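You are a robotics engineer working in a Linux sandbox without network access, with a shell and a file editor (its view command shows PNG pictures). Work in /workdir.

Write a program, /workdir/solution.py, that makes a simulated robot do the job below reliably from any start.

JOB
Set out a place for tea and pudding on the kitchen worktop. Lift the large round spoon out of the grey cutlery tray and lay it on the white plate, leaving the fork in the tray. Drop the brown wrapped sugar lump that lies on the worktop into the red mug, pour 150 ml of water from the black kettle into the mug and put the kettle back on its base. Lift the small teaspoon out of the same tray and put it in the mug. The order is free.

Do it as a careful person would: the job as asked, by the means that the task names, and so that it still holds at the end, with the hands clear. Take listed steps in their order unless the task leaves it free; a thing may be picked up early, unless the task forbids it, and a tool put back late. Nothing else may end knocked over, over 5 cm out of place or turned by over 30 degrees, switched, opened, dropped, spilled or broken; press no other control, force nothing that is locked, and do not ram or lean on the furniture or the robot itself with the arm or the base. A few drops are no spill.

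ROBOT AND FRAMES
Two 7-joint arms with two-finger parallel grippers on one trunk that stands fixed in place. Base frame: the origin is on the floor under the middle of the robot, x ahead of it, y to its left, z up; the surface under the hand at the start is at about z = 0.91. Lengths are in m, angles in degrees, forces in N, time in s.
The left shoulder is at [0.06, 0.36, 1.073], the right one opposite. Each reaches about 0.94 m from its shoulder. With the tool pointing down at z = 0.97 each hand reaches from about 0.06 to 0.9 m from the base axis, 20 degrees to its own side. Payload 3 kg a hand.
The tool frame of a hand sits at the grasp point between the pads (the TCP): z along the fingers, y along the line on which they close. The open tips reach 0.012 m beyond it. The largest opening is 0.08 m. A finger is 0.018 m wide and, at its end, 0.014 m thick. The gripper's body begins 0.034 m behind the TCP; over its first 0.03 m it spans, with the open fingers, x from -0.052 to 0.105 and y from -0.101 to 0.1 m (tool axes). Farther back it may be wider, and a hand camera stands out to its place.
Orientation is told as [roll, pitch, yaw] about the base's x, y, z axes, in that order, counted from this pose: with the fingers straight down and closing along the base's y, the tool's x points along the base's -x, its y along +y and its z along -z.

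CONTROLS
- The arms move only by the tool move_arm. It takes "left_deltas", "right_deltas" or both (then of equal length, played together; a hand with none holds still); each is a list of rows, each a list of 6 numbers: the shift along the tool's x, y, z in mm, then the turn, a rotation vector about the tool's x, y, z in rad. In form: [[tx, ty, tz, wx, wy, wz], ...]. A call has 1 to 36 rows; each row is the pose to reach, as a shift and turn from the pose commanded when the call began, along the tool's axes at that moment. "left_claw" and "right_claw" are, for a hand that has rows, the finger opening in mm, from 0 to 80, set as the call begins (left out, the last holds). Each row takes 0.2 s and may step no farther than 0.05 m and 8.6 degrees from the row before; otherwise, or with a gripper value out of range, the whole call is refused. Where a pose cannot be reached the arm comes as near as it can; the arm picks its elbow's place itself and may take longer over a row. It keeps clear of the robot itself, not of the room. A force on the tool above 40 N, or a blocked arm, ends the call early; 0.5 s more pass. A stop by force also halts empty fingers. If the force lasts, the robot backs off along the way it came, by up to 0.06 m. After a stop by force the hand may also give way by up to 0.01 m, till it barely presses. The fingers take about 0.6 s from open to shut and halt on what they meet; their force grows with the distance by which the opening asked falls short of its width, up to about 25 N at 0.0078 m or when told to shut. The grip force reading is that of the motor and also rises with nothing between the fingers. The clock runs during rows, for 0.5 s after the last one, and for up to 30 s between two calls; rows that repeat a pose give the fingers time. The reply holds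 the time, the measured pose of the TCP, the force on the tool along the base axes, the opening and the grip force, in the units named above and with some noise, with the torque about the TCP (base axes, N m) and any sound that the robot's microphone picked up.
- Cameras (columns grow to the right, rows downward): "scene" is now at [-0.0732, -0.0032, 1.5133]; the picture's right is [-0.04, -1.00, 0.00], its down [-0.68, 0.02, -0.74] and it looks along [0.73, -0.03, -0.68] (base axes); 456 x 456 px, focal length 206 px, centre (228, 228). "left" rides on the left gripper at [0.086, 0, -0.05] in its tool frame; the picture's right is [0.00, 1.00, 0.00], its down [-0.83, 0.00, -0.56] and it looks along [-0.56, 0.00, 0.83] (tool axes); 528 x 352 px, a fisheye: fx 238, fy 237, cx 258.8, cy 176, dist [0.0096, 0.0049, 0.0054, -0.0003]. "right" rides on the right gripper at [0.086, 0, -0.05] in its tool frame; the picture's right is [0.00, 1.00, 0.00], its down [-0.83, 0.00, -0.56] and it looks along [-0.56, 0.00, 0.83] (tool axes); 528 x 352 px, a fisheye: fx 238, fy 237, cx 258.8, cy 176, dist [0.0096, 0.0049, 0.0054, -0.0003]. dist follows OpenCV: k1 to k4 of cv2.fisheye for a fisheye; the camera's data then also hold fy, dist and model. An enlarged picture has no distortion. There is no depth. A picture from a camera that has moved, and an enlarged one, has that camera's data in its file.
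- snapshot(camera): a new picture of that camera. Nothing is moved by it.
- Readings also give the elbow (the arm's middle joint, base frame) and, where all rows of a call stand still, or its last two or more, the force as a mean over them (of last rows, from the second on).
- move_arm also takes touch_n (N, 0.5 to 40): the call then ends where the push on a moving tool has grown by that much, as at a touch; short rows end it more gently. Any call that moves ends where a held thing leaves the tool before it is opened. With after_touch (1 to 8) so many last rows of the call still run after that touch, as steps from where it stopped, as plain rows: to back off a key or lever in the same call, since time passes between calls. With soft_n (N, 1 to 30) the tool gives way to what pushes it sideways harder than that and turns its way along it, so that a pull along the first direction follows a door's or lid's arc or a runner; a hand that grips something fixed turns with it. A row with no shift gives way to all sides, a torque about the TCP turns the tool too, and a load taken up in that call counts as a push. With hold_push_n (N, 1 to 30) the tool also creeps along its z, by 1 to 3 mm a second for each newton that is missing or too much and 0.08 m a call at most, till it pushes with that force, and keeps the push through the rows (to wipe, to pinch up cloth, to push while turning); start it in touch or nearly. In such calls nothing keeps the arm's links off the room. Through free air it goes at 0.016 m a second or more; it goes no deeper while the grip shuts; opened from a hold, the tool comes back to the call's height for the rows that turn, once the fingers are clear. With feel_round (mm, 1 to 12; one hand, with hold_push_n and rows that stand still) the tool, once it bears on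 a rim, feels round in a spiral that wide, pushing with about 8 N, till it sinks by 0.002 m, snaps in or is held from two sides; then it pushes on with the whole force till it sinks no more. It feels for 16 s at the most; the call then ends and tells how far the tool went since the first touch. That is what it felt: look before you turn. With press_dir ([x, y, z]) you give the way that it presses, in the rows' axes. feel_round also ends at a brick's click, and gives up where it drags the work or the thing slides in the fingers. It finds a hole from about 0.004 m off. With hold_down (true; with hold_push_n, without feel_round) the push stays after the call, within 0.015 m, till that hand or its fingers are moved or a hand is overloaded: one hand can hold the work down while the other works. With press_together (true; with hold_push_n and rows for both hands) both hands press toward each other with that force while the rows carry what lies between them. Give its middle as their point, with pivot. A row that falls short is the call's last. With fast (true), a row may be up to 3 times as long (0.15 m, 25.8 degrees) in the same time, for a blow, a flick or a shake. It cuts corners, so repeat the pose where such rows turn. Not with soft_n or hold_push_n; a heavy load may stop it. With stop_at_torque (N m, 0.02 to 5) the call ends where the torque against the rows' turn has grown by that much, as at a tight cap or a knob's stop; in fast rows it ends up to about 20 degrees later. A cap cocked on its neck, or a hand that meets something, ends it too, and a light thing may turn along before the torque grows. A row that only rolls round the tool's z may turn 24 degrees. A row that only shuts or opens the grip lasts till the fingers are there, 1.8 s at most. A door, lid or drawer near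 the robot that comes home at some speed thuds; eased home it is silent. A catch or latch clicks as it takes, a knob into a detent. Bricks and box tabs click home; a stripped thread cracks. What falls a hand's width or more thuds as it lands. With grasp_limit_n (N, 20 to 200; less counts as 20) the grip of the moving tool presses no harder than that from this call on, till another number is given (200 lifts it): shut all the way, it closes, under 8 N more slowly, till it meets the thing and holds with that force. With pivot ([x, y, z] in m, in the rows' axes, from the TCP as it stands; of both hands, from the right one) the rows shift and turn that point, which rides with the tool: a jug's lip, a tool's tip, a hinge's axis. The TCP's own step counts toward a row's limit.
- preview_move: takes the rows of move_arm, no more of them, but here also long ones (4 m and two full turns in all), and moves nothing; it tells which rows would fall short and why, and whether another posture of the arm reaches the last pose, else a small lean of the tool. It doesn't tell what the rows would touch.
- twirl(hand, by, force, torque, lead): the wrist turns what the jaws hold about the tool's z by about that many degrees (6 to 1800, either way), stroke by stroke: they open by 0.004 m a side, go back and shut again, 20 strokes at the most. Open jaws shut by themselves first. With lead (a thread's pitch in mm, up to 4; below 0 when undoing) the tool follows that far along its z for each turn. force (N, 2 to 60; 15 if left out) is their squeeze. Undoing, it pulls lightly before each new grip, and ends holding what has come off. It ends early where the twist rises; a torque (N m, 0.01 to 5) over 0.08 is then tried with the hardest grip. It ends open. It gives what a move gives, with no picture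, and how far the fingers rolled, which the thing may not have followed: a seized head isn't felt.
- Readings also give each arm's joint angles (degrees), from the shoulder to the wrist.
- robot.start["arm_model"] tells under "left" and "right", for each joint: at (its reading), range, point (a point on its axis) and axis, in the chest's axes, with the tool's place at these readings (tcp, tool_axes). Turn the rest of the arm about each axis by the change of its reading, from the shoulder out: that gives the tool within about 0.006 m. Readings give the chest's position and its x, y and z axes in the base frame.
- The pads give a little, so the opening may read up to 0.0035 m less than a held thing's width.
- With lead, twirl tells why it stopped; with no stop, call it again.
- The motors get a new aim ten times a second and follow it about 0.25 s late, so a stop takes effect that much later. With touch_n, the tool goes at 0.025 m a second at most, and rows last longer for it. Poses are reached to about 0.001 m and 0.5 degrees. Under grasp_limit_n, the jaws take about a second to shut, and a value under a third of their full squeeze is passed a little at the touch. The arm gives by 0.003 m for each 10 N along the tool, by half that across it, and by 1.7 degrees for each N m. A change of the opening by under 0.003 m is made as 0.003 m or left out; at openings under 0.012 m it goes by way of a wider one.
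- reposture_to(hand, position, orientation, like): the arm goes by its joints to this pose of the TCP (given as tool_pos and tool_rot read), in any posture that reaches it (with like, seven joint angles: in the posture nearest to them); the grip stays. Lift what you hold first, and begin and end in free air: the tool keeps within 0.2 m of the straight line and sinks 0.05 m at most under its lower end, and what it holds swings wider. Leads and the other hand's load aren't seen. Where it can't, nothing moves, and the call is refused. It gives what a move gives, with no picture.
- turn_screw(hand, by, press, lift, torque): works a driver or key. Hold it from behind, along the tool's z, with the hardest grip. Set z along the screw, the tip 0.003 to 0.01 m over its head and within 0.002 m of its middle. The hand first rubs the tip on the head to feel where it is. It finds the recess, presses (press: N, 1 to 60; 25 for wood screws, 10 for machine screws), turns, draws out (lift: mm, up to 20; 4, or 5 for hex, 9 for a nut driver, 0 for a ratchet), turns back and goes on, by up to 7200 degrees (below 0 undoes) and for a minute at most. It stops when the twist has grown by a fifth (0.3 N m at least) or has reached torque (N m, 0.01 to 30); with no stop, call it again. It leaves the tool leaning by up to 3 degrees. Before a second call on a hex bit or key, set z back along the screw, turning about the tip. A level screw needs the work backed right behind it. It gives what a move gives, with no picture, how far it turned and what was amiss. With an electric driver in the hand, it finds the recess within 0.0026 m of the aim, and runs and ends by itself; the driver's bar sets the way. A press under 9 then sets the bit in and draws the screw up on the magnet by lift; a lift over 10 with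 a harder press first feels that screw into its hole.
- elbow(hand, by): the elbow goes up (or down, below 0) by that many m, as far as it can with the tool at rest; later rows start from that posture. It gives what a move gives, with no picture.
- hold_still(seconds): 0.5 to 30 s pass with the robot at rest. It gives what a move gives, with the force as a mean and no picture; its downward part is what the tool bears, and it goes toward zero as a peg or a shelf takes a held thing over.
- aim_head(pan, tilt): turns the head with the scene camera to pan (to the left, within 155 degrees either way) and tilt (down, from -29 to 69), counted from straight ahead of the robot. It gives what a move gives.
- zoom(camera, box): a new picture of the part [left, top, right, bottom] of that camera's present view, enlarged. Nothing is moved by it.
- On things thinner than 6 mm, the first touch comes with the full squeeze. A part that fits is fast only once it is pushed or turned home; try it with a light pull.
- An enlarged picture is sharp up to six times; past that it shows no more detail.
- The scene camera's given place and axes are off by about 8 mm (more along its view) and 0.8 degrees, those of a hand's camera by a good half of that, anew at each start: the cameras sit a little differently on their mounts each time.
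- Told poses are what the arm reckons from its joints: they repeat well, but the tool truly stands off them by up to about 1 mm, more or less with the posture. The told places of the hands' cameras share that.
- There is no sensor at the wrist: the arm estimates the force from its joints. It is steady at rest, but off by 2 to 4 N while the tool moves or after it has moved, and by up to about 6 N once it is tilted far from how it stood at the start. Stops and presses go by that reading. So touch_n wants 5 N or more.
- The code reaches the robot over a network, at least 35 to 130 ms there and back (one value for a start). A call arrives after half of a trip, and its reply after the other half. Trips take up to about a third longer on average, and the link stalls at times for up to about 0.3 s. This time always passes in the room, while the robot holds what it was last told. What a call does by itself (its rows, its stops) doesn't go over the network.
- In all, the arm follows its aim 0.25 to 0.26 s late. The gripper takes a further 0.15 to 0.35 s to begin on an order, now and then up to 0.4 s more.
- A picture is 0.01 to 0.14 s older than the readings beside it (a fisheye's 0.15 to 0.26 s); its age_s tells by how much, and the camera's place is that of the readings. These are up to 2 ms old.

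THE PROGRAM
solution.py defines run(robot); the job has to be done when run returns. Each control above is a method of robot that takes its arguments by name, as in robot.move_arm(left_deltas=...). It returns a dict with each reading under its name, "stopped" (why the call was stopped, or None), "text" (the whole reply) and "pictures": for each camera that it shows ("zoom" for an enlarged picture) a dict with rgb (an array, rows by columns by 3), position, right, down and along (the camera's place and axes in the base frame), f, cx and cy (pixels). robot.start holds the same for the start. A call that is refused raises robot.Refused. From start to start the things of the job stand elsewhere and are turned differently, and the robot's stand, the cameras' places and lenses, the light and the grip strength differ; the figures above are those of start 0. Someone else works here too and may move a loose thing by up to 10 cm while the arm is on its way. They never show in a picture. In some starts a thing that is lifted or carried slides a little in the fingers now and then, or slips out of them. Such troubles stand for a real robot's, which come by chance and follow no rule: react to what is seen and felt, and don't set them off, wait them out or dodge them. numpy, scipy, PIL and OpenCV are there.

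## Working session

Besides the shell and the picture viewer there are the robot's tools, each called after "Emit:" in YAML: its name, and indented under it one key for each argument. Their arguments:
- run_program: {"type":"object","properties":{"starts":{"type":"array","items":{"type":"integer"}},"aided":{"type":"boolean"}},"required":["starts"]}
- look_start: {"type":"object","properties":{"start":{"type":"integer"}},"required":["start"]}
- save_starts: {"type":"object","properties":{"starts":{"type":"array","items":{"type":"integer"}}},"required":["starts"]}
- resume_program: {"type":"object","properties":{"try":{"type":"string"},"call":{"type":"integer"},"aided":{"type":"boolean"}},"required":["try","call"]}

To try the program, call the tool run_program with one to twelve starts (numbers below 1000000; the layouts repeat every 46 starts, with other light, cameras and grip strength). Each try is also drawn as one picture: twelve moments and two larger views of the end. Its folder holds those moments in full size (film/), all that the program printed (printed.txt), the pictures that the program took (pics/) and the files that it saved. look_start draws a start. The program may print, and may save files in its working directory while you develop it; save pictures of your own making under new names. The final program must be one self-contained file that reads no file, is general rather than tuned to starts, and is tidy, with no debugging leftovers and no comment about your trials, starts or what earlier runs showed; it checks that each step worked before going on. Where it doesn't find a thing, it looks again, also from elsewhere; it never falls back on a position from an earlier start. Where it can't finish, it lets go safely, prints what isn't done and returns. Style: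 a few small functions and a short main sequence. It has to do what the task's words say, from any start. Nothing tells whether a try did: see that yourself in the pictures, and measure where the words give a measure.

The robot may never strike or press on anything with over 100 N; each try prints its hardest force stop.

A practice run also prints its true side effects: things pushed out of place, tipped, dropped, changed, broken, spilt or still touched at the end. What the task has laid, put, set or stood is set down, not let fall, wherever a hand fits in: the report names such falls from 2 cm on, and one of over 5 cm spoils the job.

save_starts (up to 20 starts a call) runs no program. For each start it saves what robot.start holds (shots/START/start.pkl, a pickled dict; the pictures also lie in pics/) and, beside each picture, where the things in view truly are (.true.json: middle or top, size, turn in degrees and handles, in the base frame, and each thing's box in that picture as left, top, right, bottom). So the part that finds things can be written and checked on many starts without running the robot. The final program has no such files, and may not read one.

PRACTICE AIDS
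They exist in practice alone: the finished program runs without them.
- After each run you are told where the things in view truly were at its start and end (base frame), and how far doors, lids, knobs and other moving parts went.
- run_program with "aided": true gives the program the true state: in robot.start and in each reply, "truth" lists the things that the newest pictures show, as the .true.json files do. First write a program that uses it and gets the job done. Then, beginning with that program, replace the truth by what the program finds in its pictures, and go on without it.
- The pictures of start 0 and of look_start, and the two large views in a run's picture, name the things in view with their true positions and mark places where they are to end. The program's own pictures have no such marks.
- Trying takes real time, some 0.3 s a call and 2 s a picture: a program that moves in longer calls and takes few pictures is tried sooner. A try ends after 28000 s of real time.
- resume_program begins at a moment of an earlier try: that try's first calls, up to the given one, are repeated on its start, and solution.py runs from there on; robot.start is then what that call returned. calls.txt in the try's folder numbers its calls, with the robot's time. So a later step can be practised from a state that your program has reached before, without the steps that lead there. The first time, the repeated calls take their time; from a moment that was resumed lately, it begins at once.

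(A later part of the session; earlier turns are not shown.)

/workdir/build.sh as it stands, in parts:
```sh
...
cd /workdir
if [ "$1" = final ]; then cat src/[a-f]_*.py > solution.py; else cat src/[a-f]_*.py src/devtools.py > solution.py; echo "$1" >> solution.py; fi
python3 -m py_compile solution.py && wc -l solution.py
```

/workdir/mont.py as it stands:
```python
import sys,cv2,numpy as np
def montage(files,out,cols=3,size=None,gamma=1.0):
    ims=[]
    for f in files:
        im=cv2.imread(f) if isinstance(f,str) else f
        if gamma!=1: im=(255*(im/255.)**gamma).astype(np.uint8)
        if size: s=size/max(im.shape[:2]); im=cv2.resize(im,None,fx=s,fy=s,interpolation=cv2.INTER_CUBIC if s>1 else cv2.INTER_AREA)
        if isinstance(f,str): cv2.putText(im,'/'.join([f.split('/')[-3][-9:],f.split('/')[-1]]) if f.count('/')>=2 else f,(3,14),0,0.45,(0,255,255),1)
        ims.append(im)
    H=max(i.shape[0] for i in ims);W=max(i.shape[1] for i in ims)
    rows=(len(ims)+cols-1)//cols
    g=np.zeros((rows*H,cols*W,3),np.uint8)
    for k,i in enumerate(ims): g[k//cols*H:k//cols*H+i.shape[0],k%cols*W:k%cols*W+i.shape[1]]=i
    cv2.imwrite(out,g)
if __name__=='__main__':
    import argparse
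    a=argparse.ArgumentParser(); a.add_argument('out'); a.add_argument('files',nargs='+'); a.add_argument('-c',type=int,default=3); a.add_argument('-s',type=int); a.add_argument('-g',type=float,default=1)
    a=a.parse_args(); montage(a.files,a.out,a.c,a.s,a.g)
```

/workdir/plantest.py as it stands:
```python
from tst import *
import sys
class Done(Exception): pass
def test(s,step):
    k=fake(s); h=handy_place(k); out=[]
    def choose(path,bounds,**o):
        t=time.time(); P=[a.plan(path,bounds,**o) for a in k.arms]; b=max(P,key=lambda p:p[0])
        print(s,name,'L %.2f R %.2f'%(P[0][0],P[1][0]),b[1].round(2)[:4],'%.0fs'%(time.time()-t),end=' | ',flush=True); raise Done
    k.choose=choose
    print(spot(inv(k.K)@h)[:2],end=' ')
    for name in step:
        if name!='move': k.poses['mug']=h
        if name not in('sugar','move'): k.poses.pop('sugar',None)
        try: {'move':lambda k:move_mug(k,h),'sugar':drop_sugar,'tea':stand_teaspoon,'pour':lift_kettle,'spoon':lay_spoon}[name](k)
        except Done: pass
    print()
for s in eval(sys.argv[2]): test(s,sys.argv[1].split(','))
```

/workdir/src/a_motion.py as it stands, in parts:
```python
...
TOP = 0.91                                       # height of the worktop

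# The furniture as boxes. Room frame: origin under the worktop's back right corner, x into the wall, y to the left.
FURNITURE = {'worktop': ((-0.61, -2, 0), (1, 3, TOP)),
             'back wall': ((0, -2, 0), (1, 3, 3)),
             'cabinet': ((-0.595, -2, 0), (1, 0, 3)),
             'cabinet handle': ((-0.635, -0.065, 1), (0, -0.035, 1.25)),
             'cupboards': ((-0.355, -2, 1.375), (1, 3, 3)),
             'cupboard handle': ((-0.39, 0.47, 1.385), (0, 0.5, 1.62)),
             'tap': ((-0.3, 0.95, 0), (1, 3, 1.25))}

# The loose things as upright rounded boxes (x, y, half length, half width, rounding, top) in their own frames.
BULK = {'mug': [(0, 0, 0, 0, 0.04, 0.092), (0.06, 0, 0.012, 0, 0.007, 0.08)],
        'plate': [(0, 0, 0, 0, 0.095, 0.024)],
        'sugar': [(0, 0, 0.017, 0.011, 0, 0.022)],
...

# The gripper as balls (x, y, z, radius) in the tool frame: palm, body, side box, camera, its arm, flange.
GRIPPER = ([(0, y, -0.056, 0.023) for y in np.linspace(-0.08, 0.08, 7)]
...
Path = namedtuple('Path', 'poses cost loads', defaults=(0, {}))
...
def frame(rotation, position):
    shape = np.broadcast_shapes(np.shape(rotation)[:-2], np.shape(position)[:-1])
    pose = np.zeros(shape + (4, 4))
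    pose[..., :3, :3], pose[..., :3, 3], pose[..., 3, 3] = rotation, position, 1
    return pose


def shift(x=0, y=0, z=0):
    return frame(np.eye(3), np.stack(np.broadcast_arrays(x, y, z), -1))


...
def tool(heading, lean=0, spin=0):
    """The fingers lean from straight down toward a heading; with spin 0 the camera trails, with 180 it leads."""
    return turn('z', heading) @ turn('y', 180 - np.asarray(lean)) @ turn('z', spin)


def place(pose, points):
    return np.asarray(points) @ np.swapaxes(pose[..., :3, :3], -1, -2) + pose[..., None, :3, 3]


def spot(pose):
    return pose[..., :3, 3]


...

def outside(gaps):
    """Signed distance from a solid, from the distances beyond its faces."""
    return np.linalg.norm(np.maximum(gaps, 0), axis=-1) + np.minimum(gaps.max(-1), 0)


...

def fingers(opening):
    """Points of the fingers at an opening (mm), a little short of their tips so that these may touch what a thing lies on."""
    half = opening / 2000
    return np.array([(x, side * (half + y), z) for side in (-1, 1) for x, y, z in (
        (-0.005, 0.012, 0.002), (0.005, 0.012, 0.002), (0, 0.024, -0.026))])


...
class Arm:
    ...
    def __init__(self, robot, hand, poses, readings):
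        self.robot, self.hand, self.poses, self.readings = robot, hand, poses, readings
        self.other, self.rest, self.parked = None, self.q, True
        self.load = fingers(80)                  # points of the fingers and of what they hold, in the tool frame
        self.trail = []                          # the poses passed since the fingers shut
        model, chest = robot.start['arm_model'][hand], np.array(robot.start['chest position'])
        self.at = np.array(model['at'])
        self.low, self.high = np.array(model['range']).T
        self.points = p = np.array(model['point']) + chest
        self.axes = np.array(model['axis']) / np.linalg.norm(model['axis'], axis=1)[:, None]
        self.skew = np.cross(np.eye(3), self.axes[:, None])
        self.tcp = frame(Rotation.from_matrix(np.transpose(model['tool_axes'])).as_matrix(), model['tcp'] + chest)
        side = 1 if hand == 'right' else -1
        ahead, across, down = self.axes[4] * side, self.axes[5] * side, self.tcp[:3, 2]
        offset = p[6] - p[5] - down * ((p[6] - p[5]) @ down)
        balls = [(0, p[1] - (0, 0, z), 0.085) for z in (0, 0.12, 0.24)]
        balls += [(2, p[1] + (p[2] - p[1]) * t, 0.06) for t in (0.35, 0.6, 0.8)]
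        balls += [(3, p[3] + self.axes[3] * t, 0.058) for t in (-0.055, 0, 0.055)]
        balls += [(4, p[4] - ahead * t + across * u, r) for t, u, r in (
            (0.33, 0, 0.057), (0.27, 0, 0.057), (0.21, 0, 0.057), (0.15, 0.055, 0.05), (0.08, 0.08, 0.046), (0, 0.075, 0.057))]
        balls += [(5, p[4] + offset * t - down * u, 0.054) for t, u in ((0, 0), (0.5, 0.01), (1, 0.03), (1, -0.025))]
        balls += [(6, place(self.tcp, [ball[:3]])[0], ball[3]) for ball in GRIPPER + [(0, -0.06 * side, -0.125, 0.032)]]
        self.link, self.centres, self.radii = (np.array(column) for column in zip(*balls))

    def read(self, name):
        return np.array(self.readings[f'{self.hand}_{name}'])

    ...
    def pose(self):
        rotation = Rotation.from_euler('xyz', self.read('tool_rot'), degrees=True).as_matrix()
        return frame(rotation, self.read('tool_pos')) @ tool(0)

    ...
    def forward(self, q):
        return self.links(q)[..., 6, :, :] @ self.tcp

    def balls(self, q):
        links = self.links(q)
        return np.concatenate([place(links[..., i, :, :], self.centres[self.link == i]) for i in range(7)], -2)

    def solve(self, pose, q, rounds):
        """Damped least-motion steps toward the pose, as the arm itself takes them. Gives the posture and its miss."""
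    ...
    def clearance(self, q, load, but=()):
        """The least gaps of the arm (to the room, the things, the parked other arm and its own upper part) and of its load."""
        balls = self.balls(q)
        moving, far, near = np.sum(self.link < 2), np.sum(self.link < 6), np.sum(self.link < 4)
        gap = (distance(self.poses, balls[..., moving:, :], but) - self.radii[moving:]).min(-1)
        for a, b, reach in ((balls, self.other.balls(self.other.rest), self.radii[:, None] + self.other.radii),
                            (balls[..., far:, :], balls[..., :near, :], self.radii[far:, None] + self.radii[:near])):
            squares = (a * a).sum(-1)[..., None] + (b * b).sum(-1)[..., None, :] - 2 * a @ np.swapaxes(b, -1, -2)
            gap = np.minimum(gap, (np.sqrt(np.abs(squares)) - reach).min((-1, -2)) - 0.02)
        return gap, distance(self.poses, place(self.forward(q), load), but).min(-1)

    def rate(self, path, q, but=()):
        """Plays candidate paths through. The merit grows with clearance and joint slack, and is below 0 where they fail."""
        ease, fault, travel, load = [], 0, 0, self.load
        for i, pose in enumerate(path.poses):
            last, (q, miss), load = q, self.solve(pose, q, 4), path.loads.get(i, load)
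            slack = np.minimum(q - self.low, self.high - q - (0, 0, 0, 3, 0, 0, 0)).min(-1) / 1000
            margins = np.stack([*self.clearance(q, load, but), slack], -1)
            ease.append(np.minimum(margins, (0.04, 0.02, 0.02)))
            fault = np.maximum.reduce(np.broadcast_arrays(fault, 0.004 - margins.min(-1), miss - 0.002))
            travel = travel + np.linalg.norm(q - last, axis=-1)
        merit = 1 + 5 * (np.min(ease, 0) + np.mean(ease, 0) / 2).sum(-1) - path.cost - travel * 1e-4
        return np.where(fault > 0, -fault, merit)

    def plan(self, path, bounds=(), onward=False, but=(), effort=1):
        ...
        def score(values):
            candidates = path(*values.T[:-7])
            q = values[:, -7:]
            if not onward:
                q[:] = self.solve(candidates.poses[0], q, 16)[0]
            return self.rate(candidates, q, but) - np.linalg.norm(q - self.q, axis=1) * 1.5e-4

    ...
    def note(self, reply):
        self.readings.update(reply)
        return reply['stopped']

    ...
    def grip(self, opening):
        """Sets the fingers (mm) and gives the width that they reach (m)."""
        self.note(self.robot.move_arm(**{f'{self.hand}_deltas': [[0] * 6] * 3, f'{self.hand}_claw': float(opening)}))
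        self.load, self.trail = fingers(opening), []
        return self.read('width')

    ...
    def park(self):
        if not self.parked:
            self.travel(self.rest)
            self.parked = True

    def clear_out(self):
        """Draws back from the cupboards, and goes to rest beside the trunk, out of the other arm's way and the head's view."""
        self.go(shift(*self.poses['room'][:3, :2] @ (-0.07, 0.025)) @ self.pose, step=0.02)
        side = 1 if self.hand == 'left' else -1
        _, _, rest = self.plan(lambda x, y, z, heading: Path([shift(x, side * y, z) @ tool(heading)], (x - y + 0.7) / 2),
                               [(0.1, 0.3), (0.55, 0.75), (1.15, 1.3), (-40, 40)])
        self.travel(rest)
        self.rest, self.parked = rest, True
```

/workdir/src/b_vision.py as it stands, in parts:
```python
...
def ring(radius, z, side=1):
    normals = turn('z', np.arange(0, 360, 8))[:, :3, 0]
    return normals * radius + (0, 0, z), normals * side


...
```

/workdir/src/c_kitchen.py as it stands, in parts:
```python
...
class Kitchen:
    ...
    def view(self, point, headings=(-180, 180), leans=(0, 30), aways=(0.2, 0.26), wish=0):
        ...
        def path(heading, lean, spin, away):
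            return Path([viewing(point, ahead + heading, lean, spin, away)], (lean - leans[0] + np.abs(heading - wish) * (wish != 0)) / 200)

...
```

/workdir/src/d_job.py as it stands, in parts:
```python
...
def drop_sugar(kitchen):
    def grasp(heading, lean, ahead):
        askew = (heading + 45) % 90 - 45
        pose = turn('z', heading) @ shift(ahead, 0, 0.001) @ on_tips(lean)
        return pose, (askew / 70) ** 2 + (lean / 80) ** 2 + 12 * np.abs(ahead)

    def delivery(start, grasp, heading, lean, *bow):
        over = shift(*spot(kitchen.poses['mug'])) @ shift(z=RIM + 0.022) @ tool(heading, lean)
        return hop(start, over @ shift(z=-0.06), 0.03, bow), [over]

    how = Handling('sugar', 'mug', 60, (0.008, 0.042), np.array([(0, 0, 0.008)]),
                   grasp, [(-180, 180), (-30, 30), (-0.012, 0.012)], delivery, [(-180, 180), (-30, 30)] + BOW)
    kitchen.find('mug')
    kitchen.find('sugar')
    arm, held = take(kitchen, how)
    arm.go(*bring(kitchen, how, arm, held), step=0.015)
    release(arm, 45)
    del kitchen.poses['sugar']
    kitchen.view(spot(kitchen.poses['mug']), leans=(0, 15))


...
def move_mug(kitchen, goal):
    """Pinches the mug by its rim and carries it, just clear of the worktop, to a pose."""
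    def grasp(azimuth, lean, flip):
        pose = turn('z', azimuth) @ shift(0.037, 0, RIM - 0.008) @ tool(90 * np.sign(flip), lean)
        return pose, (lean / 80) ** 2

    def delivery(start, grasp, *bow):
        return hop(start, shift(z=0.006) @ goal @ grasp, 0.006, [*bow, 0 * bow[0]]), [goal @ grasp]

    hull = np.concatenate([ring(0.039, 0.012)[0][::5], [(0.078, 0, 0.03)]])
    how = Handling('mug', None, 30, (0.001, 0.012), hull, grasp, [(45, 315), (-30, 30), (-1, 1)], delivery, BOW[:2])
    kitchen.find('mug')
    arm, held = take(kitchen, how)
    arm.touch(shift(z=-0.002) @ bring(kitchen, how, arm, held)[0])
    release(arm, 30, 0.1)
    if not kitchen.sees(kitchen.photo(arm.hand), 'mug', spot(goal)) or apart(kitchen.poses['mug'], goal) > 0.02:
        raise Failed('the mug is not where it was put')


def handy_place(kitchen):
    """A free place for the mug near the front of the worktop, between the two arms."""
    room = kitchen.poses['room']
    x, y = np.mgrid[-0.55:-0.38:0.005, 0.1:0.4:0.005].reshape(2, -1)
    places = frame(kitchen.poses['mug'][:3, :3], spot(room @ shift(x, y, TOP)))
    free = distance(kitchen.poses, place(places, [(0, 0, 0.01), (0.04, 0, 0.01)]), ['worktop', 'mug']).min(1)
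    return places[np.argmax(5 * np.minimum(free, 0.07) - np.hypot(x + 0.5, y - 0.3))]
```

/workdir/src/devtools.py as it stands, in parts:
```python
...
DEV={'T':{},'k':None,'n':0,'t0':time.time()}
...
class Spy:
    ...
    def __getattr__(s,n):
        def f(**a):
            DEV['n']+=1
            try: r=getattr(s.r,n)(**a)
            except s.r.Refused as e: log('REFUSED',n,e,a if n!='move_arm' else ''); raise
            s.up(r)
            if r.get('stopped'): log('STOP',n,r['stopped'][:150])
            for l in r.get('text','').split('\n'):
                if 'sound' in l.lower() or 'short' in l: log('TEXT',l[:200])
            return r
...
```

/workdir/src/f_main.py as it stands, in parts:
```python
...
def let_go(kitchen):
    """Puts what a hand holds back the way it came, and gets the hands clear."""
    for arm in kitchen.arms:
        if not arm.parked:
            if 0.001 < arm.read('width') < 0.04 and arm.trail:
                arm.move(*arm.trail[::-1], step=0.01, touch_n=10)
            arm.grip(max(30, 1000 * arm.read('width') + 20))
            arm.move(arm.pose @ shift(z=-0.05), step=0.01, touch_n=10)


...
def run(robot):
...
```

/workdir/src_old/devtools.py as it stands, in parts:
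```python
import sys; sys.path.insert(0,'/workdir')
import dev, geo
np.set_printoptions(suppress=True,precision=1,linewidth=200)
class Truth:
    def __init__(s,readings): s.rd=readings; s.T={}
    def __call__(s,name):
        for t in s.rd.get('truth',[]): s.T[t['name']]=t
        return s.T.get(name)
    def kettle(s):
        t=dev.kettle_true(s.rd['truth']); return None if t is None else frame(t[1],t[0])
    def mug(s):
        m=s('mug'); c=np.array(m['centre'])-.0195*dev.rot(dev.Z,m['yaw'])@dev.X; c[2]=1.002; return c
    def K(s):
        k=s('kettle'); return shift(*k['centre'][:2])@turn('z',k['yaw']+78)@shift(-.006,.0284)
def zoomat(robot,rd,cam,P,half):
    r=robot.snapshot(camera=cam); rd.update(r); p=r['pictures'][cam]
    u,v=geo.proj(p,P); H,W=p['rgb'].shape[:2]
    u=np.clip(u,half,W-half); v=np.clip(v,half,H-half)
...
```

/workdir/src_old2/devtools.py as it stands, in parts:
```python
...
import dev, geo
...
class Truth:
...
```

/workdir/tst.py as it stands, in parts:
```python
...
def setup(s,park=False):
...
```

```bash
cd /workdir; python3 mont.py mine/m.png runs/022_start12/pics/*scene.png runs/022_start12/film.png -c 3 -s 600 -g 0.8
```

```text
(no output)
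```

View /workdir/mine/m.png

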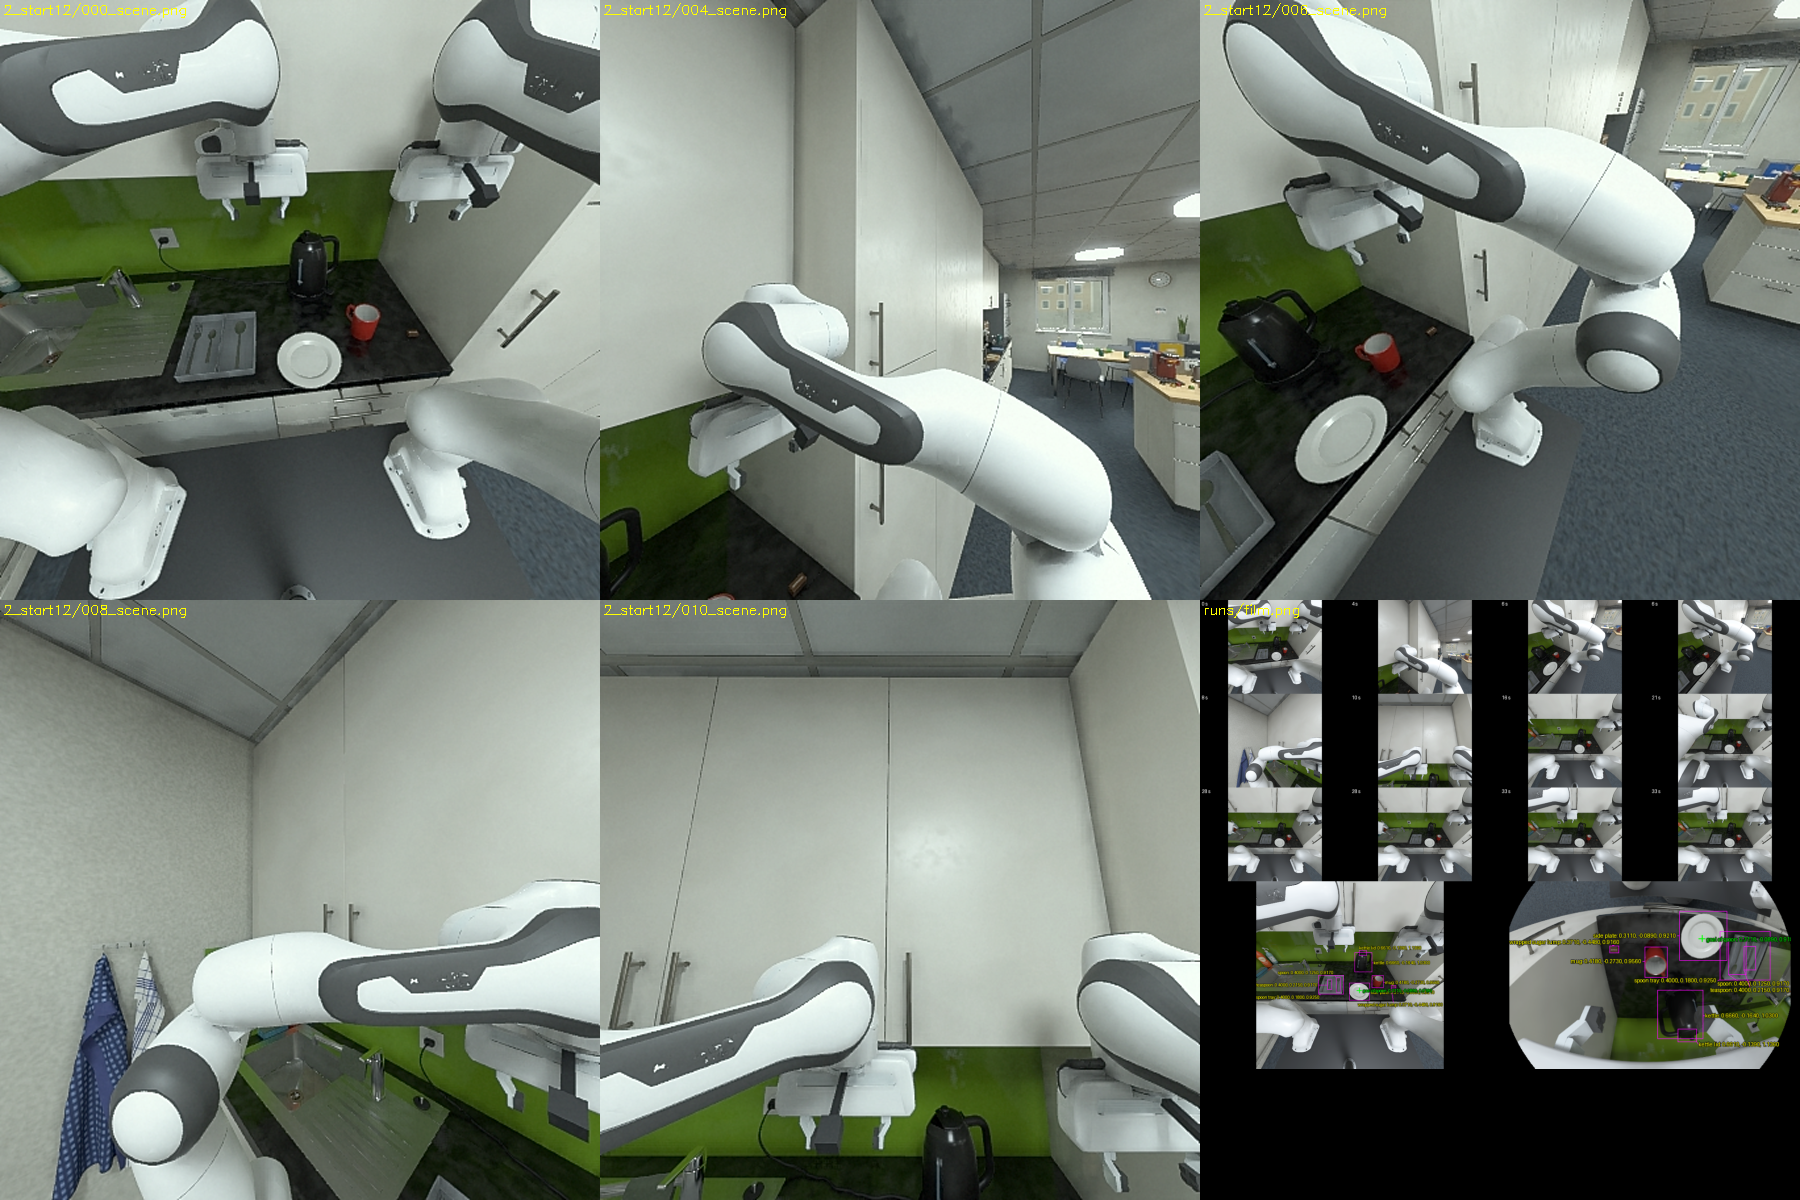

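```bash
cd /workdir; python3 - <<'E'
s=open('src/a_motion.py').read()
old=s[s.index("FURNITURE = "):s.index("# The loose things")]
new='''FURNITURE = {'worktop': ((-0.61, -2, 0), (1, 3, TOP)),
             'back wall': ((0, -2, 0), (1, 3, 3)),
             'left wall': ((-3, 1.43, 0), (1, 3, 3)),
             'cabinet': ((-0.595, -2, 0), (1, 0, 3)),
             'cabinet handles': ((-0.635, -2, 0), (0, -0.035, 3)),
             'cupboards': ((-0.355, -2, 1.375), (1, 3, 3)),
             'cupboard handle': ((-0.39, 0.47, 1.385), (0, 0.5, 1.62)),
             'left cupboard handles': ((-0.39, 0.9, 1.385), (0, 1.05, 1.62)),
             'tap': ((-0.3, 0.95, 0), (1, 3, 1.25))}

'''
s=s.replace(old,new)
s=s.replace("""        self.low, self.high = np.array(model['range']).T
""","""        self.low, self.high = np.array(model['range']).T
        self.low[1] = -62                        # farther back, the elbow comes too near the trunk
""")
s=s.replace('''Path([shift(x, side * y, z) @ tool(heading)], (x - y + 0.7) / 2),
                               [(0.1, 0.3), (0.55, 0.75), (1.15, 1.3), (-40, 40)])''','''Path([shift(x, side * y, z) @ tool(heading)], (x - y + 0.5) / 4),
                               [(0.25, 0.4), (0.25, 0.55), (1.2, 1.3), (-40, 40)])''')
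s=s.replace("- np.linalg.norm(q - self.q, axis=1) * 1.5e-4","- np.linalg.norm(q - self.q, axis=1) * 2.5e-4")
open('src/a_motion.py','w').write(s)
s=open('src/c_kitchen.py').read()
s=s.replace("(lean - leans[0] + np.abs(heading - wish) * (wish != 0)) / 200)","lean / 500 + np.abs(heading - wish) * (wish != 0) / 200)")
open('src/c_kitchen.py','w').write(s)
s=open('src/f_main.py').read()
s=s.replace("arm.grip(max(30, 1000 * arm.read('width') + 20))","arm.grip(np.clip(1000 * arm.read('width') + 20, 30, 80))")
open('src/f_main.py','w').write(s)
s=open('src/devtools.py').read()
s=s.replace("""            if r.get('stopped'): log('STOP',n,r['stopped'][:150])
""","""            if r.get('stopped') and 'touch_n' not in a: log('STOP',n,r['stopped'][:150])
            if n in ('reposture_to','move_arm') and hasattr(DEV['k'],'arms') and 'room' in DEV['k'].poses:
                h=a.get('hand') or ('left' if 'left_deltas' in a else 'right'); A=DEV['k'].arms[h=='right']; q=np.array(r[h+'_joint angles'])
                if n=='reposture_to': want=np.array(a['like'])
                else:
                    want=A.q
                    for d in a[h+'_deltas']: want=A.solve(A.pose@frame(Rotation.from_rotvec(d[3:]).as_matrix(),np.array(d[:3])/1000),want,3)[0]
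                gap=A.clearance(q,A.load,['kettle','mug'])[0]
                if np.abs(q-want).max()>8 or gap<0.003 or (r.get('stopped') and 'touch_n' not in a): log('DEVIATES',n,h,'from',A.q,'want',want,'got',q,'gap',gap)
""")
open('src/devtools.py','w').write(s)
E
cat > dry.py <<'E'
from tst import *
import sys, traceback
exec(open('src/f_main.py').read())
def log(*a): pass
class Fake:
    Refused=KeyError
    def __init__(s,k): s.k=k; s.n=0; s.dist=0; s.worst=1; s.w=0
    def put(s,A,q):
        P=A.forward(q); h=A.hand
        return {'stopped':None,f'{h}_joint angles':q,f'{h}_tool_pos':spot(P),f'{h}_tool_rot':Rotation.from_matrix((P@tool(0))[:3,:3]).as_euler('xyz',degrees=True)}
    def reposture_to(s,hand,position,orientation,like):
        A=s.k.arms[hand=='right']; s.n+=1; s.dist+=np.abs(A.q-like).max()
        s.worst=min(s.worst,A.clearance(np.linspace(A.q,like,20),A.load)[0].min()); return s.put(A,np.array(like))
    def move_arm(s,**a):
        h='left' if 'left_deltas' in a else 'right'; A=s.k.arms[h=='right']; q=A.q
        for d in a[h+'_deltas']:
            q,m=A.solve(A.pose@frame(Rotation.from_rotvec(d[3:]).as_matrix(),np.array(d[:3])/1000),q,5)
            g=A.clearance(q,A.load,['kettle','mug'])[0]
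            if m>.003 or g<0: OUT.append(f'!{sys._getframe(3).f_code.co_name} miss {m:.3f} gap {g:.3f}')
        r=s.put(A,q)
        if h+'_claw' in a:
            c=a[h+'_claw']; r[h+'_width']=c/1000 if c else {'stroke':.022}.get(sys._getframe(2).f_code.co_name,.01)
        return r
    def hold_still(s,seconds):
        f=sys._getframe(2).f_locals; s.w+=.2*(seconds>1 and f.get('tilt',0)>88)
        return {'stopped':None,'left_mean force':[0,0,s.w],'right_mean force':[0,0,s.w]}
def sees(k,p,name,near=None,reach=0):
    if near is not None and sys._getframe(1).f_code.co_name!='find': k.poses[name]=frame(k.poses[name][:3,:3],near)
    return True
Kitchen.sees=sees; Kitchen.photo=lambda *a:None
def survey(k):
    for a in k.arms: a.park()
Kitchen.survey=survey
fit=lambda p,n,pose,*a,**o:(pose,1); fit_turned=fit; in_hand=lambda arm,p,g:g
water=lambda *a: 150*K_.robot.w/1.2
_ch=Kitchen.choose
def choose(k,*a,**o):
    r=_ch(k,*a,**o); n=sys._getframe(1).f_code.co_name
    if n!='view' or r[0]<1.25: OUT.append(f"{sys._getframe(2).f_code.co_name if n in ('take','view') else n}{'(v)'*(n=='view')}:{r[3].hand[0]}{r[0]:.2f}")
    return r
Kitchen.choose=choose
_print=print
def print(*a,**o): OUT.append('<<'+' '.join(map(str,a))+'>>')
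STEPS=eval(sys.argv[2]) if len(sys.argv)>2 else [drop_sugar,lay_spoon,pour_water,stand_teaspoon]
for s in eval(sys.argv[1]):
    OUT=[]; t=time.time(); L,R,K=setup(s,True); P=L.poses; del P['base']
    K_=k=Kitchen.__new__(Kitchen); k.arms=[L,R]; k.poses=P; k.readings=L.readings; k.robot=Fake(k)
    for A in (L,R): A.robot=k.robot; del A.go, A.travel; A.note(k.robot.put(A,A.rest))
    _K=Kitchen; Kitchen=type('K',(),{'__new__':lambda c,r:k,'find':_K.find})
    try: run(None)
    except Exception: OUT.append(traceback.format_exc()[-600:])
    Kitchen=_K
    _print(s,*dict.fromkeys(OUT),f'| legs {k.robot.n} {k.robot.dist:.0f} worst {k.robot.worst:.3f} {time.time()-t:.0f}s',flush=True)
E
export OMP_NUM_THREADS=1 OPENBLAS_NUM_THREADS=1; (timeout 560 python3 dry.py '[12,0,45,5]' > mine/p1.txt 2>&1 &  timeout 560 python3 dry.py '[31,6,16,17]' > mine/p2.txt 2>&1; wait); cut -c1-1200 mine/p1.txt mine/p2.txt
```

```text
12 move_mug:l1.50 drop_sugar:l1.08 <<drop_sugar: the left arm finds no free way>> drop_sugar:l1.23 drop_sugar:l1.25 <<not done: drop_sugar>> lay_spoon:l1.36 Traceback (most recent call last):
  File "/workdir/dry.py", line 50, in <module>
    try: run(None)
         ~~~^^^^^^
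  File "<string>", line 37, in run
  File "<string>", line 20, in attempt
  File "<string>", line 199, in pour_water
  File "<string>", line 63, in find_kettle
  File "<string>", line 151, in fit_turned
  File "<string>", line 151, in <genexpr>
  File "<string>", line 138, in fit
AttributeError: 'NoneType' object has no attribute 'outline'
 | legs 47 1493 worst 0.036 179s
0 move_mug:r1.52 drop_sugar:l1.36 lay_spoon:l1.36 Traceback (most recent call last):
  File "/workdir/dry.py", line 50, in <module>
    try: run(None)
         ~~~^^^^^^
  File "<string>", line 37, in run
  File "<string>", line 20, in attempt
  File "<string>", line 199, in pour_water
  File "<string>", line 63, in find_kettle
  File "<string>", line 151, in fit_turned
  File "<string>", line 151, in <genexpr>
  File "<string>", line 138, in fit
AttributeError: 'NoneType' object has no attribute 'outline'
 | legs 46 1922 worst 0.029 117s
45 move_mug:r-0.04 <<move_mug: no arm can handle the mug>> move_mug:r-0.05 <<not done: move_mug>> drop_sugar:l-0.05 <<drop_sugar: no arm can handle the sugar>> <<not done: drop_sugar>> lay_spoon:l1.36 Traceback (most recent call last):
  File "/workdir/dry.py", line 50, in <module>
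    try: run(None)
         ~~~^^^^^^
  File "<string>", line 37, in run
  File "<string>", line 20, in attempt
  File "<string>", line 199, in pour_water
  File "<string>", line 63, in find_kettle
  File "<string>", line 151, in fit_turned
  File "<string>", line 151, in <genexpr>
  File "<string>", line 138, in fit
AttributeError: 'NoneType' object has no attribute 'outline'
 | legs 49 2048 worst 0.034 93s
5 move_mug:r1.41 drop_sugar:r1.34 lay_spoon:l1.35 Traceback (most recent call last):
  File "/workdir/dry.py", line 50, in <module>
    try: run(None)
         ~~~^^^^^^
  File "<string>", line 37, in run
  File "<string>", line 20, in attempt
  File "<string>", line 199, in pour_water
  File "<string>", line 63, in find_kettle
  File "<string>", line 151, in fit_turned
  File "<string>", line 151, in <genexpr>
  File "<string>", line 138, in fit
AttributeError: 'NoneType' object has no attribute 'outline'
 | legs 34 1491 worst 0.031 46s
31 move_mug:r1.22 drop_sugar:r1.44 lay_spoon:l1.36 Traceback (most recent call last):
  File "/workdir/dry.py", line 50, in <module>
    try: run(None)
         ~~~^^^^^^
  File "<string>", line 37, in run
  File "<string>", line 20, in attempt
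  File "<string>", line 199, in pour_water
  File "<string>", line 63, in find_kettle
  File "<string>", line 151, in fit_turned
  File "<string>", line 151, in <genexpr>
  File "<string>", line 138, in fit
AttributeError: 'NoneType' object has no attribute 'outline'
 | legs 36 1400 worst 0.020 86s
6 move_mug:l1.54 drop_sugar:l1.27 lay_spoon:l1.37 Traceback (most recent call last):
  File "/workdir/dry.py", line 50, in <module>
    try: run(None)
         ~~~^^^^^^
  File "<string>", line 37, in run
  File "<string>", line 20, in attempt
  File "<string>", line 199, in pour_water
  File "<string>", line 63, in find_kettle
  File "<string>", line 151, in fit_turned
  File "<string>", line 151, in <genexpr>
  File "<string>", line 138, in fit
AttributeError: 'NoneType' object has no attribute 'outline'
 | legs 31 1223 worst 0.038 61s
16 move_mug:r1.55 drop_sugar:l-0.04 <<drop_sugar: no arm can handle the sugar>> drop_sugar:l-0.03 <<not done: drop_sugar>> lay_spoon:l1.37 Traceback (most recent call last):
  File "/workdir/dry.py", line 50, in <module>
    try: run(None)
         ~~~^^^^^^
  File "<string>", line 37, in run
  File "<string>", line 20, in attempt
  File "<string>", line 199, in pour_water
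  File "<string>", line 63, in find_kettle
  File "<string>", line 151, in fit_turned
  File "<string>", line 151, in <genexpr>
  File "<string>", line 138, in fit
AttributeError: 'NoneType' object has no attribute 'outline'
 | legs 55 2654 worst 0.024 152s
17 move_mug:r-0.01 <<move_mug: no arm can handle the mug>> <<not done: move_mug>> drop_sugar:r1.35 lay_spoon:r1.37 Traceback (most recent call last):
  File "/workdir/dry.py", line 50, in <module>
    try: run(None)
         ~~~^^^^^^
  File "<string>", line 37, in run
  File "<string>", line 20, in attempt
  File "<string>", line 199, in pour_water
  File "<string>", line 63, in find_kettle
  File "<string>", line 151, in fit_turned
  File "<string>", line 151, in <genexpr>
  File "<string>", line 138, in fit
AttributeError: 'NoneType' object has no attribute 'outline'
 | legs 38 1654 worst 0.018 77s
```

```bash
cd /workdir; export OMP_NUM_THREADS=1 OPENBLAS_NUM_THREADS=1; python3 -m cProfile -s tottime plantest.py sugar,pour '[12]' 2>&1 | head -30 | cut -c1-200
```

```text
[-0.3   -0.119] 12 sugar L 1.27 R 0.90 [ 179.92   21.31    0.   -167.62] 7s | 12 pour L -0.07 R 1.49 [133.18   5.9  100.95   0.67] 21s | 
         3623017 function calls (3606333 primitive calls) in 28.378 seconds

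   Ordered by: internal time

   ncalls  tottime  percall  cumtime  percall filename:lineno(function)
   141381   12.783    0.000   12.783    0.000 {method 'reduce' of 'numpy.ufunc' objects}
     2213    4.265    0.002   18.859    0.009 <string>:123(distance)
     9086    1.696    0.000    2.140    0.000 <string>:188(links)
     1106    1.489    0.001   21.790    0.020 <string>:217(clearance)
     1190    1.305    0.001    5.413    0.005 <string>:203(solve)
    45578    0.844    0.000   13.742    0.000 <string>:118(outside)
     5992    0.802    0.000    1.559    0.000 <string>:100(rotvec)
    47968    0.744    0.000    4.263    0.000 _linalg.py:2623(norm)
     5768    0.407    0.000    0.483    0.000 _linalg.py:382(solve)
    30079    0.314    0.000    0.339    0.000 shape_base.py:380(stack)
    14855    0.308    0.000    0.449    0.000 <string>:63(frame)
    17059    0.284    0.000    0.319    0.000 <string>:84(place)
     5994    0.212    0.000    0.375    0.000 numeric.py:2373(isclose)
     5770    0.187    0.000    0.439    0.000 numeric.py:1556(cross)
     5994    0.184    0.000    0.220    0.000 _linalg.py:2380(det)
    59640    0.153    0.000    0.233    0.000 numeric.py:1420(normalize_axis_tuple)
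     2212    0.115    0.000    0.732    0.000 <string>:199(balls)
    29820    0.114    0.000    0.399    0.000 numeric.py:1482(moveaxis)
       84    0.106    0.001   26.282    0.313 <string>:228(rate)
    24155    0.077    0.000    0.105    0.000 _twodim_base_impl.py:176(eye)
    98/95    0.060    0.001    0.063    0.001 {built-in method _imp.create_dynamic}
      533    0.058    0.000    0.058    0.000 {built-in method marshal.loads}
    41254    0.058    0.000    0.058    0.000 {built-in method numpy.zeros}
    18842    0.051    0.000    0.054    0.000 _stride_tricks_impl.py:413(_broadcast_shape)
```

```bash
cd /workdir; python3 - <<'E'
s=open('src/a_motion.py').read()
old=s[s.index("# The furniture as boxes"):s.index("# The gripper as balls")]
new='''# Obstacles as boxes (x from, to, y from, to, z from, to, rounding of the upright edges) in the frame of what is named first.
# The room's origin lies under the worktop's back right corner, with x into the wall and y to the left.
BULK = {'room worktop': [(-0.61, 1, -2, 3, 0, TOP, 0)],
        'room walls': [(0, 1, -2, 3, 0, 3, 0), (-3, 1, 1.43, 3, 0, 3, 0)],
        'room cabinet': [(-0.595, 1, -2, 0, 0, 3, 0), (-0.635, 0, -2, -0.035, 0, 3, 0)],
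        'room cupboards': [(-0.355, 1, -2, 3, 1.375, 3, 0), (-0.39, 0, 0.47, 0.5, 1.385, 1.62, 0), (-0.39, 0, 0.9, 1.05, 1.385, 1.62, 0)],
        'room tap': [(-0.3, 1, 0.95, 3, 0, 1.25, 0)],
        'head': [(-0.1, -0.1, 0, 0, 0, 1.65, 0.12)],
        'mug': [(0, 0, 0, 0, -1, 0.092, 0.04), (0.04, 0.072, 0, 0, -1, 0.08, 0.007)],
        'plate': [(0, 0, 0, 0, -1, 0.024, 0.095)],
        'sugar': [(-0.017, 0.017, -0.011, 0.011, -1, 0.022, 0)],
        'tray': [(-0.113, 0.113, y, y, -1, 0.03, 0.002) for y in (-0.106, 0, 0.106)]
        + [(x, x, -0.106, 0.106, -1, 0.03, 0.002) for x in (-0.113, 0.113)],
        'base': [(0, 0, 0, 0, -1, 0, 0.087)],
        'kettle': [(0, 0, 0, 0, -1, 0.15, 0.075), (0, 0, 0, 0, -1, 0.215, 0.058), (-0.01, -0.01, 0, 0, -1, 0.238, 0.013),
                   (0.054, 0.054, -0.093, -0.093, -1, 0.03, 0.02)],
        'kettle handle': [(0.05, 0.12, 0, 0, -1, 0.205, 0.012)]}

'''
s=s.replace(old,new)
old=s[s.index("def outside("):s.index("def fingers(")]
new='''def beyond(a, b):
    """Signed distance from a corner, from the distances beyond its two faces."""
    return np.sqrt(np.maximum(a, 0) ** 2 + np.maximum(b, 0) ** 2) + np.minimum(np.maximum(a, b), 0)


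def distance(poses, points, but=()):
    """From points to the nearest of the obstacles whose poses are known."""
    gaps, columns = [], np.float32(points.reshape(-1, 3).T)
    for name, boxes in BULK.items():
        pose = poses.get(name.split()[0])
        if pose is not None and not name.startswith(tuple(but)):
            x, y, z = np.float32(pose[:3, :3].T) @ (columns - np.float32(pose[:3, 3:]))
            for x0, x1, y0, y1, z0, z1, rounding in boxes:
                aside = beyond(np.maximum(x0 - x, x - x1), np.maximum(y0 - y, y - y1))
                gaps.append(beyond(aside - rounding, np.maximum(z0 - z, z - z1)))
    return np.min(gaps, 0).reshape(points.shape[:-1])


def least_gap(a, b, reach):
    """Between two sets of balls whose radii add up to reach."""
    a, b = np.float32(a), np.float32(b)
    squares = np.einsum('...i,...i', a, a)[..., None] + np.einsum('...i,...i', b, b)[..., None, :] - 2 * a @ np.swapaxes(b, -1, -2)
    return (np.sqrt(np.abs(squares)) - np.float32(reach)).reshape(*a.shape[:-2], -1).min(-1)


'''
s=s.replace(old,new)
old=s[s.index("        gap = (distance(self.poses, balls[..., moving:"):s.index("    def rate(")]
new='''        room = (distance(self.poses, balls[..., moving:, :], but) - self.radii[moving:]).min(-1)
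        other = least_gap(balls, self.other.balls(self.other.rest), self.radii[:, None] + self.other.radii)
        own = least_gap(balls[..., far:, :], balls[..., :near, :], self.radii[far:, None] + self.radii[:near])
        return np.minimum(room, np.minimum(other, own) - 0.02), distance(self.poses, place(self.forward(q), load), but).min(-1)

'''
s=s.replace(old,new)
open('src/a_motion.py','w').write(s)
s=open('src/d_job.py').read()
s=s.replace("['worktop', 'mug']","['room worktop', 'mug']").replace("ring(0.039, 0.012)[0][::5], [(0.078, 0, 0.03)]","ring(0.03, 0.012)[0][::5], [(0.072, 0, 0.03)]")
s=s.replace("[(45, 315), (-30, 30), (-1, 1)]","[(45, 315), (-40, 40), (-1, 1)]").replace("[(-180, 180), (-30, 30), (-0.012, 0.012)]","[(-180, 180), (-32, 32), (-0.016, 0.016)]")
open('src/d_job.py','w').write(s)
s=open('dry.py').read()
s=s.replace("from tst import *","exec(open('tst.py').read().split(\"if __name__\")[0])")
open('dry.py','w').write(s)
E
export OMP_NUM_THREADS=1 OPENBLAS_NUM_THREADS=1; python3 -m cProfile -s tottime plantest.py sugar,pour '[12]' 2>&1 | head -16 | cut -c1-200; python3 plantest.py move,sugar '[16,17,45,12,36,30,42]'
```

```text
[-0.3   -0.119] 12 sugar L 1.25 R 0.96 [175.83  21.77  -0.   -32.69] 4s | 12 pour L -0.07 R 1.49 [133.18   5.9  100.95   0.67] 9s | 
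         2711631 function calls (2694947 primitive calls) in 13.504 seconds

   Ordered by: internal time

   ncalls  tottime  percall  cumtime  percall filename:lineno(function)
     2213    2.084    0.001    4.221    0.002 <string>:120(distance)
    91156    1.916    0.000    1.916    0.000 <string>:115(beyond)
     9086    1.818    0.000    2.242    0.000 <string>:191(links)
     1190    1.445    0.001    5.816    0.005 <string>:206(solve)
     5992    0.844    0.000    1.626    0.000 <string>:97(rotvec)
     2212    0.812    0.000    0.983    0.000 <string>:133(least_gap)
     5768    0.442    0.000    0.523    0.000 _linalg.py:382(solve)
    45801    0.418    0.000    0.418    0.000 {method 'reduce' of 'numpy.ufunc' objects}
    14855    0.310    0.000    0.445    0.000 <string>:60(frame)
    17059    0.300    0.000    0.334    0.000 <string>:81(place)
[-0.34  -0.104] 16 move L 1.54 R 1.55 [56.4   9.02 -0.26 -0.  ] 4s | 16 sugar L 0.96 R 0.72 [ 106.99   28.57   -0.01 -122.9 ] 3s | 
[-0.33  -0.104] 17 move L -0.13 R 1.30 [205.25  15.5   -0.37   0.01] 3s | 17 sugar L -0.15 R 1.50 [81.59  2.68  0.    0.41] 3s | 
[-0.345 -0.184] 45 move L -0.05 R 1.06 [136.81  39.74   1.    -0.03] 4s | 45 sugar L -0.04 R -0.11 [ 71.2   30.49   0.01 -63.06] 3s | 
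[-0.3   -0.119] 12 move L 1.47 R 1.50 [83.04 -2.93 -0.2   0.06] 3s | 12 sugar L 1.22 R 0.91 [-180.     23.41    0.   -161.74] 3s | 
[-0.34  -0.119] 36 move L -0.22 R 1.32 [196.07  17.5   -0.62   0.08] 3s | 36 sugar L -0.09 R 1.25 [90.71 21.37 -0.   83.61] 3s | 
[-0.335 -0.099] 30 move L 1.34 R 1.27 [252.27  18.84  -0.16   0.02] 4s | 30 sugar L 1.08 R 1.48 [-9.24  7.4  -0.   14.87] 3s | 
[-0.34  -0.114] 42 move L -0.06 R 1.37 [192.15  16.63  -0.4    0.08] 3s | 42 sugar L -0.06 R 1.51 [180.     2.92   0.    30.95] 4s | 
```

```bash
cd /workdir; ls; wc -l src/*.py; cat build.sh; ls runs | tail -20
```

```text
__pycache__
build.sh
dev.py
dry.py
geo.py
kin.py
layouts.py
mine
mont.py
pics
plantest.py
reach.py
rect.py
room.py
runs
shots
solution.py
src
src_old
src_old2
start0
study.py
study2.py
study3.py
study4.py
study5.py
study6.py
study7.py
t1.py
t10.py
t2.py
t3.py
t4.py
t5.py
t6.py
t7.py
t8.py
t9.py
tst.py
vt.py
  354 src/a_motion.py
  183 src/b_vision.py
  100 src/c_kitchen.py
  178 src/d_job.py
   75 src/devtools.py
  205 src/e_kettle.py
   41 src/exp1.py
   24 src/exp2.py
   41 src/f_main.py
   31 src/kdev.py
   19 src/x1.py
 1251 total
#!/bin/bash
# usage: build.sh [python list of steps | final]
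cd /workdir
if [ "$1" = final ]; then cat src/[a-f]_*.py > solution.py; else cat src/[a-f]_*.py src/devtools.py > solution.py; echo "$1" >> solution.py; fi
python3 -m py_compile solution.py && wc -l solution.py
013_start18
013_start64
014_start15
015_start24
015_start29
016_start24
016_start29
017_start24
017_start29
018_start24
018_start29
019_start12
019_start24
019_start3
019_start6
020_start0
020_start12
021_start0
021_start12
022_start12
```

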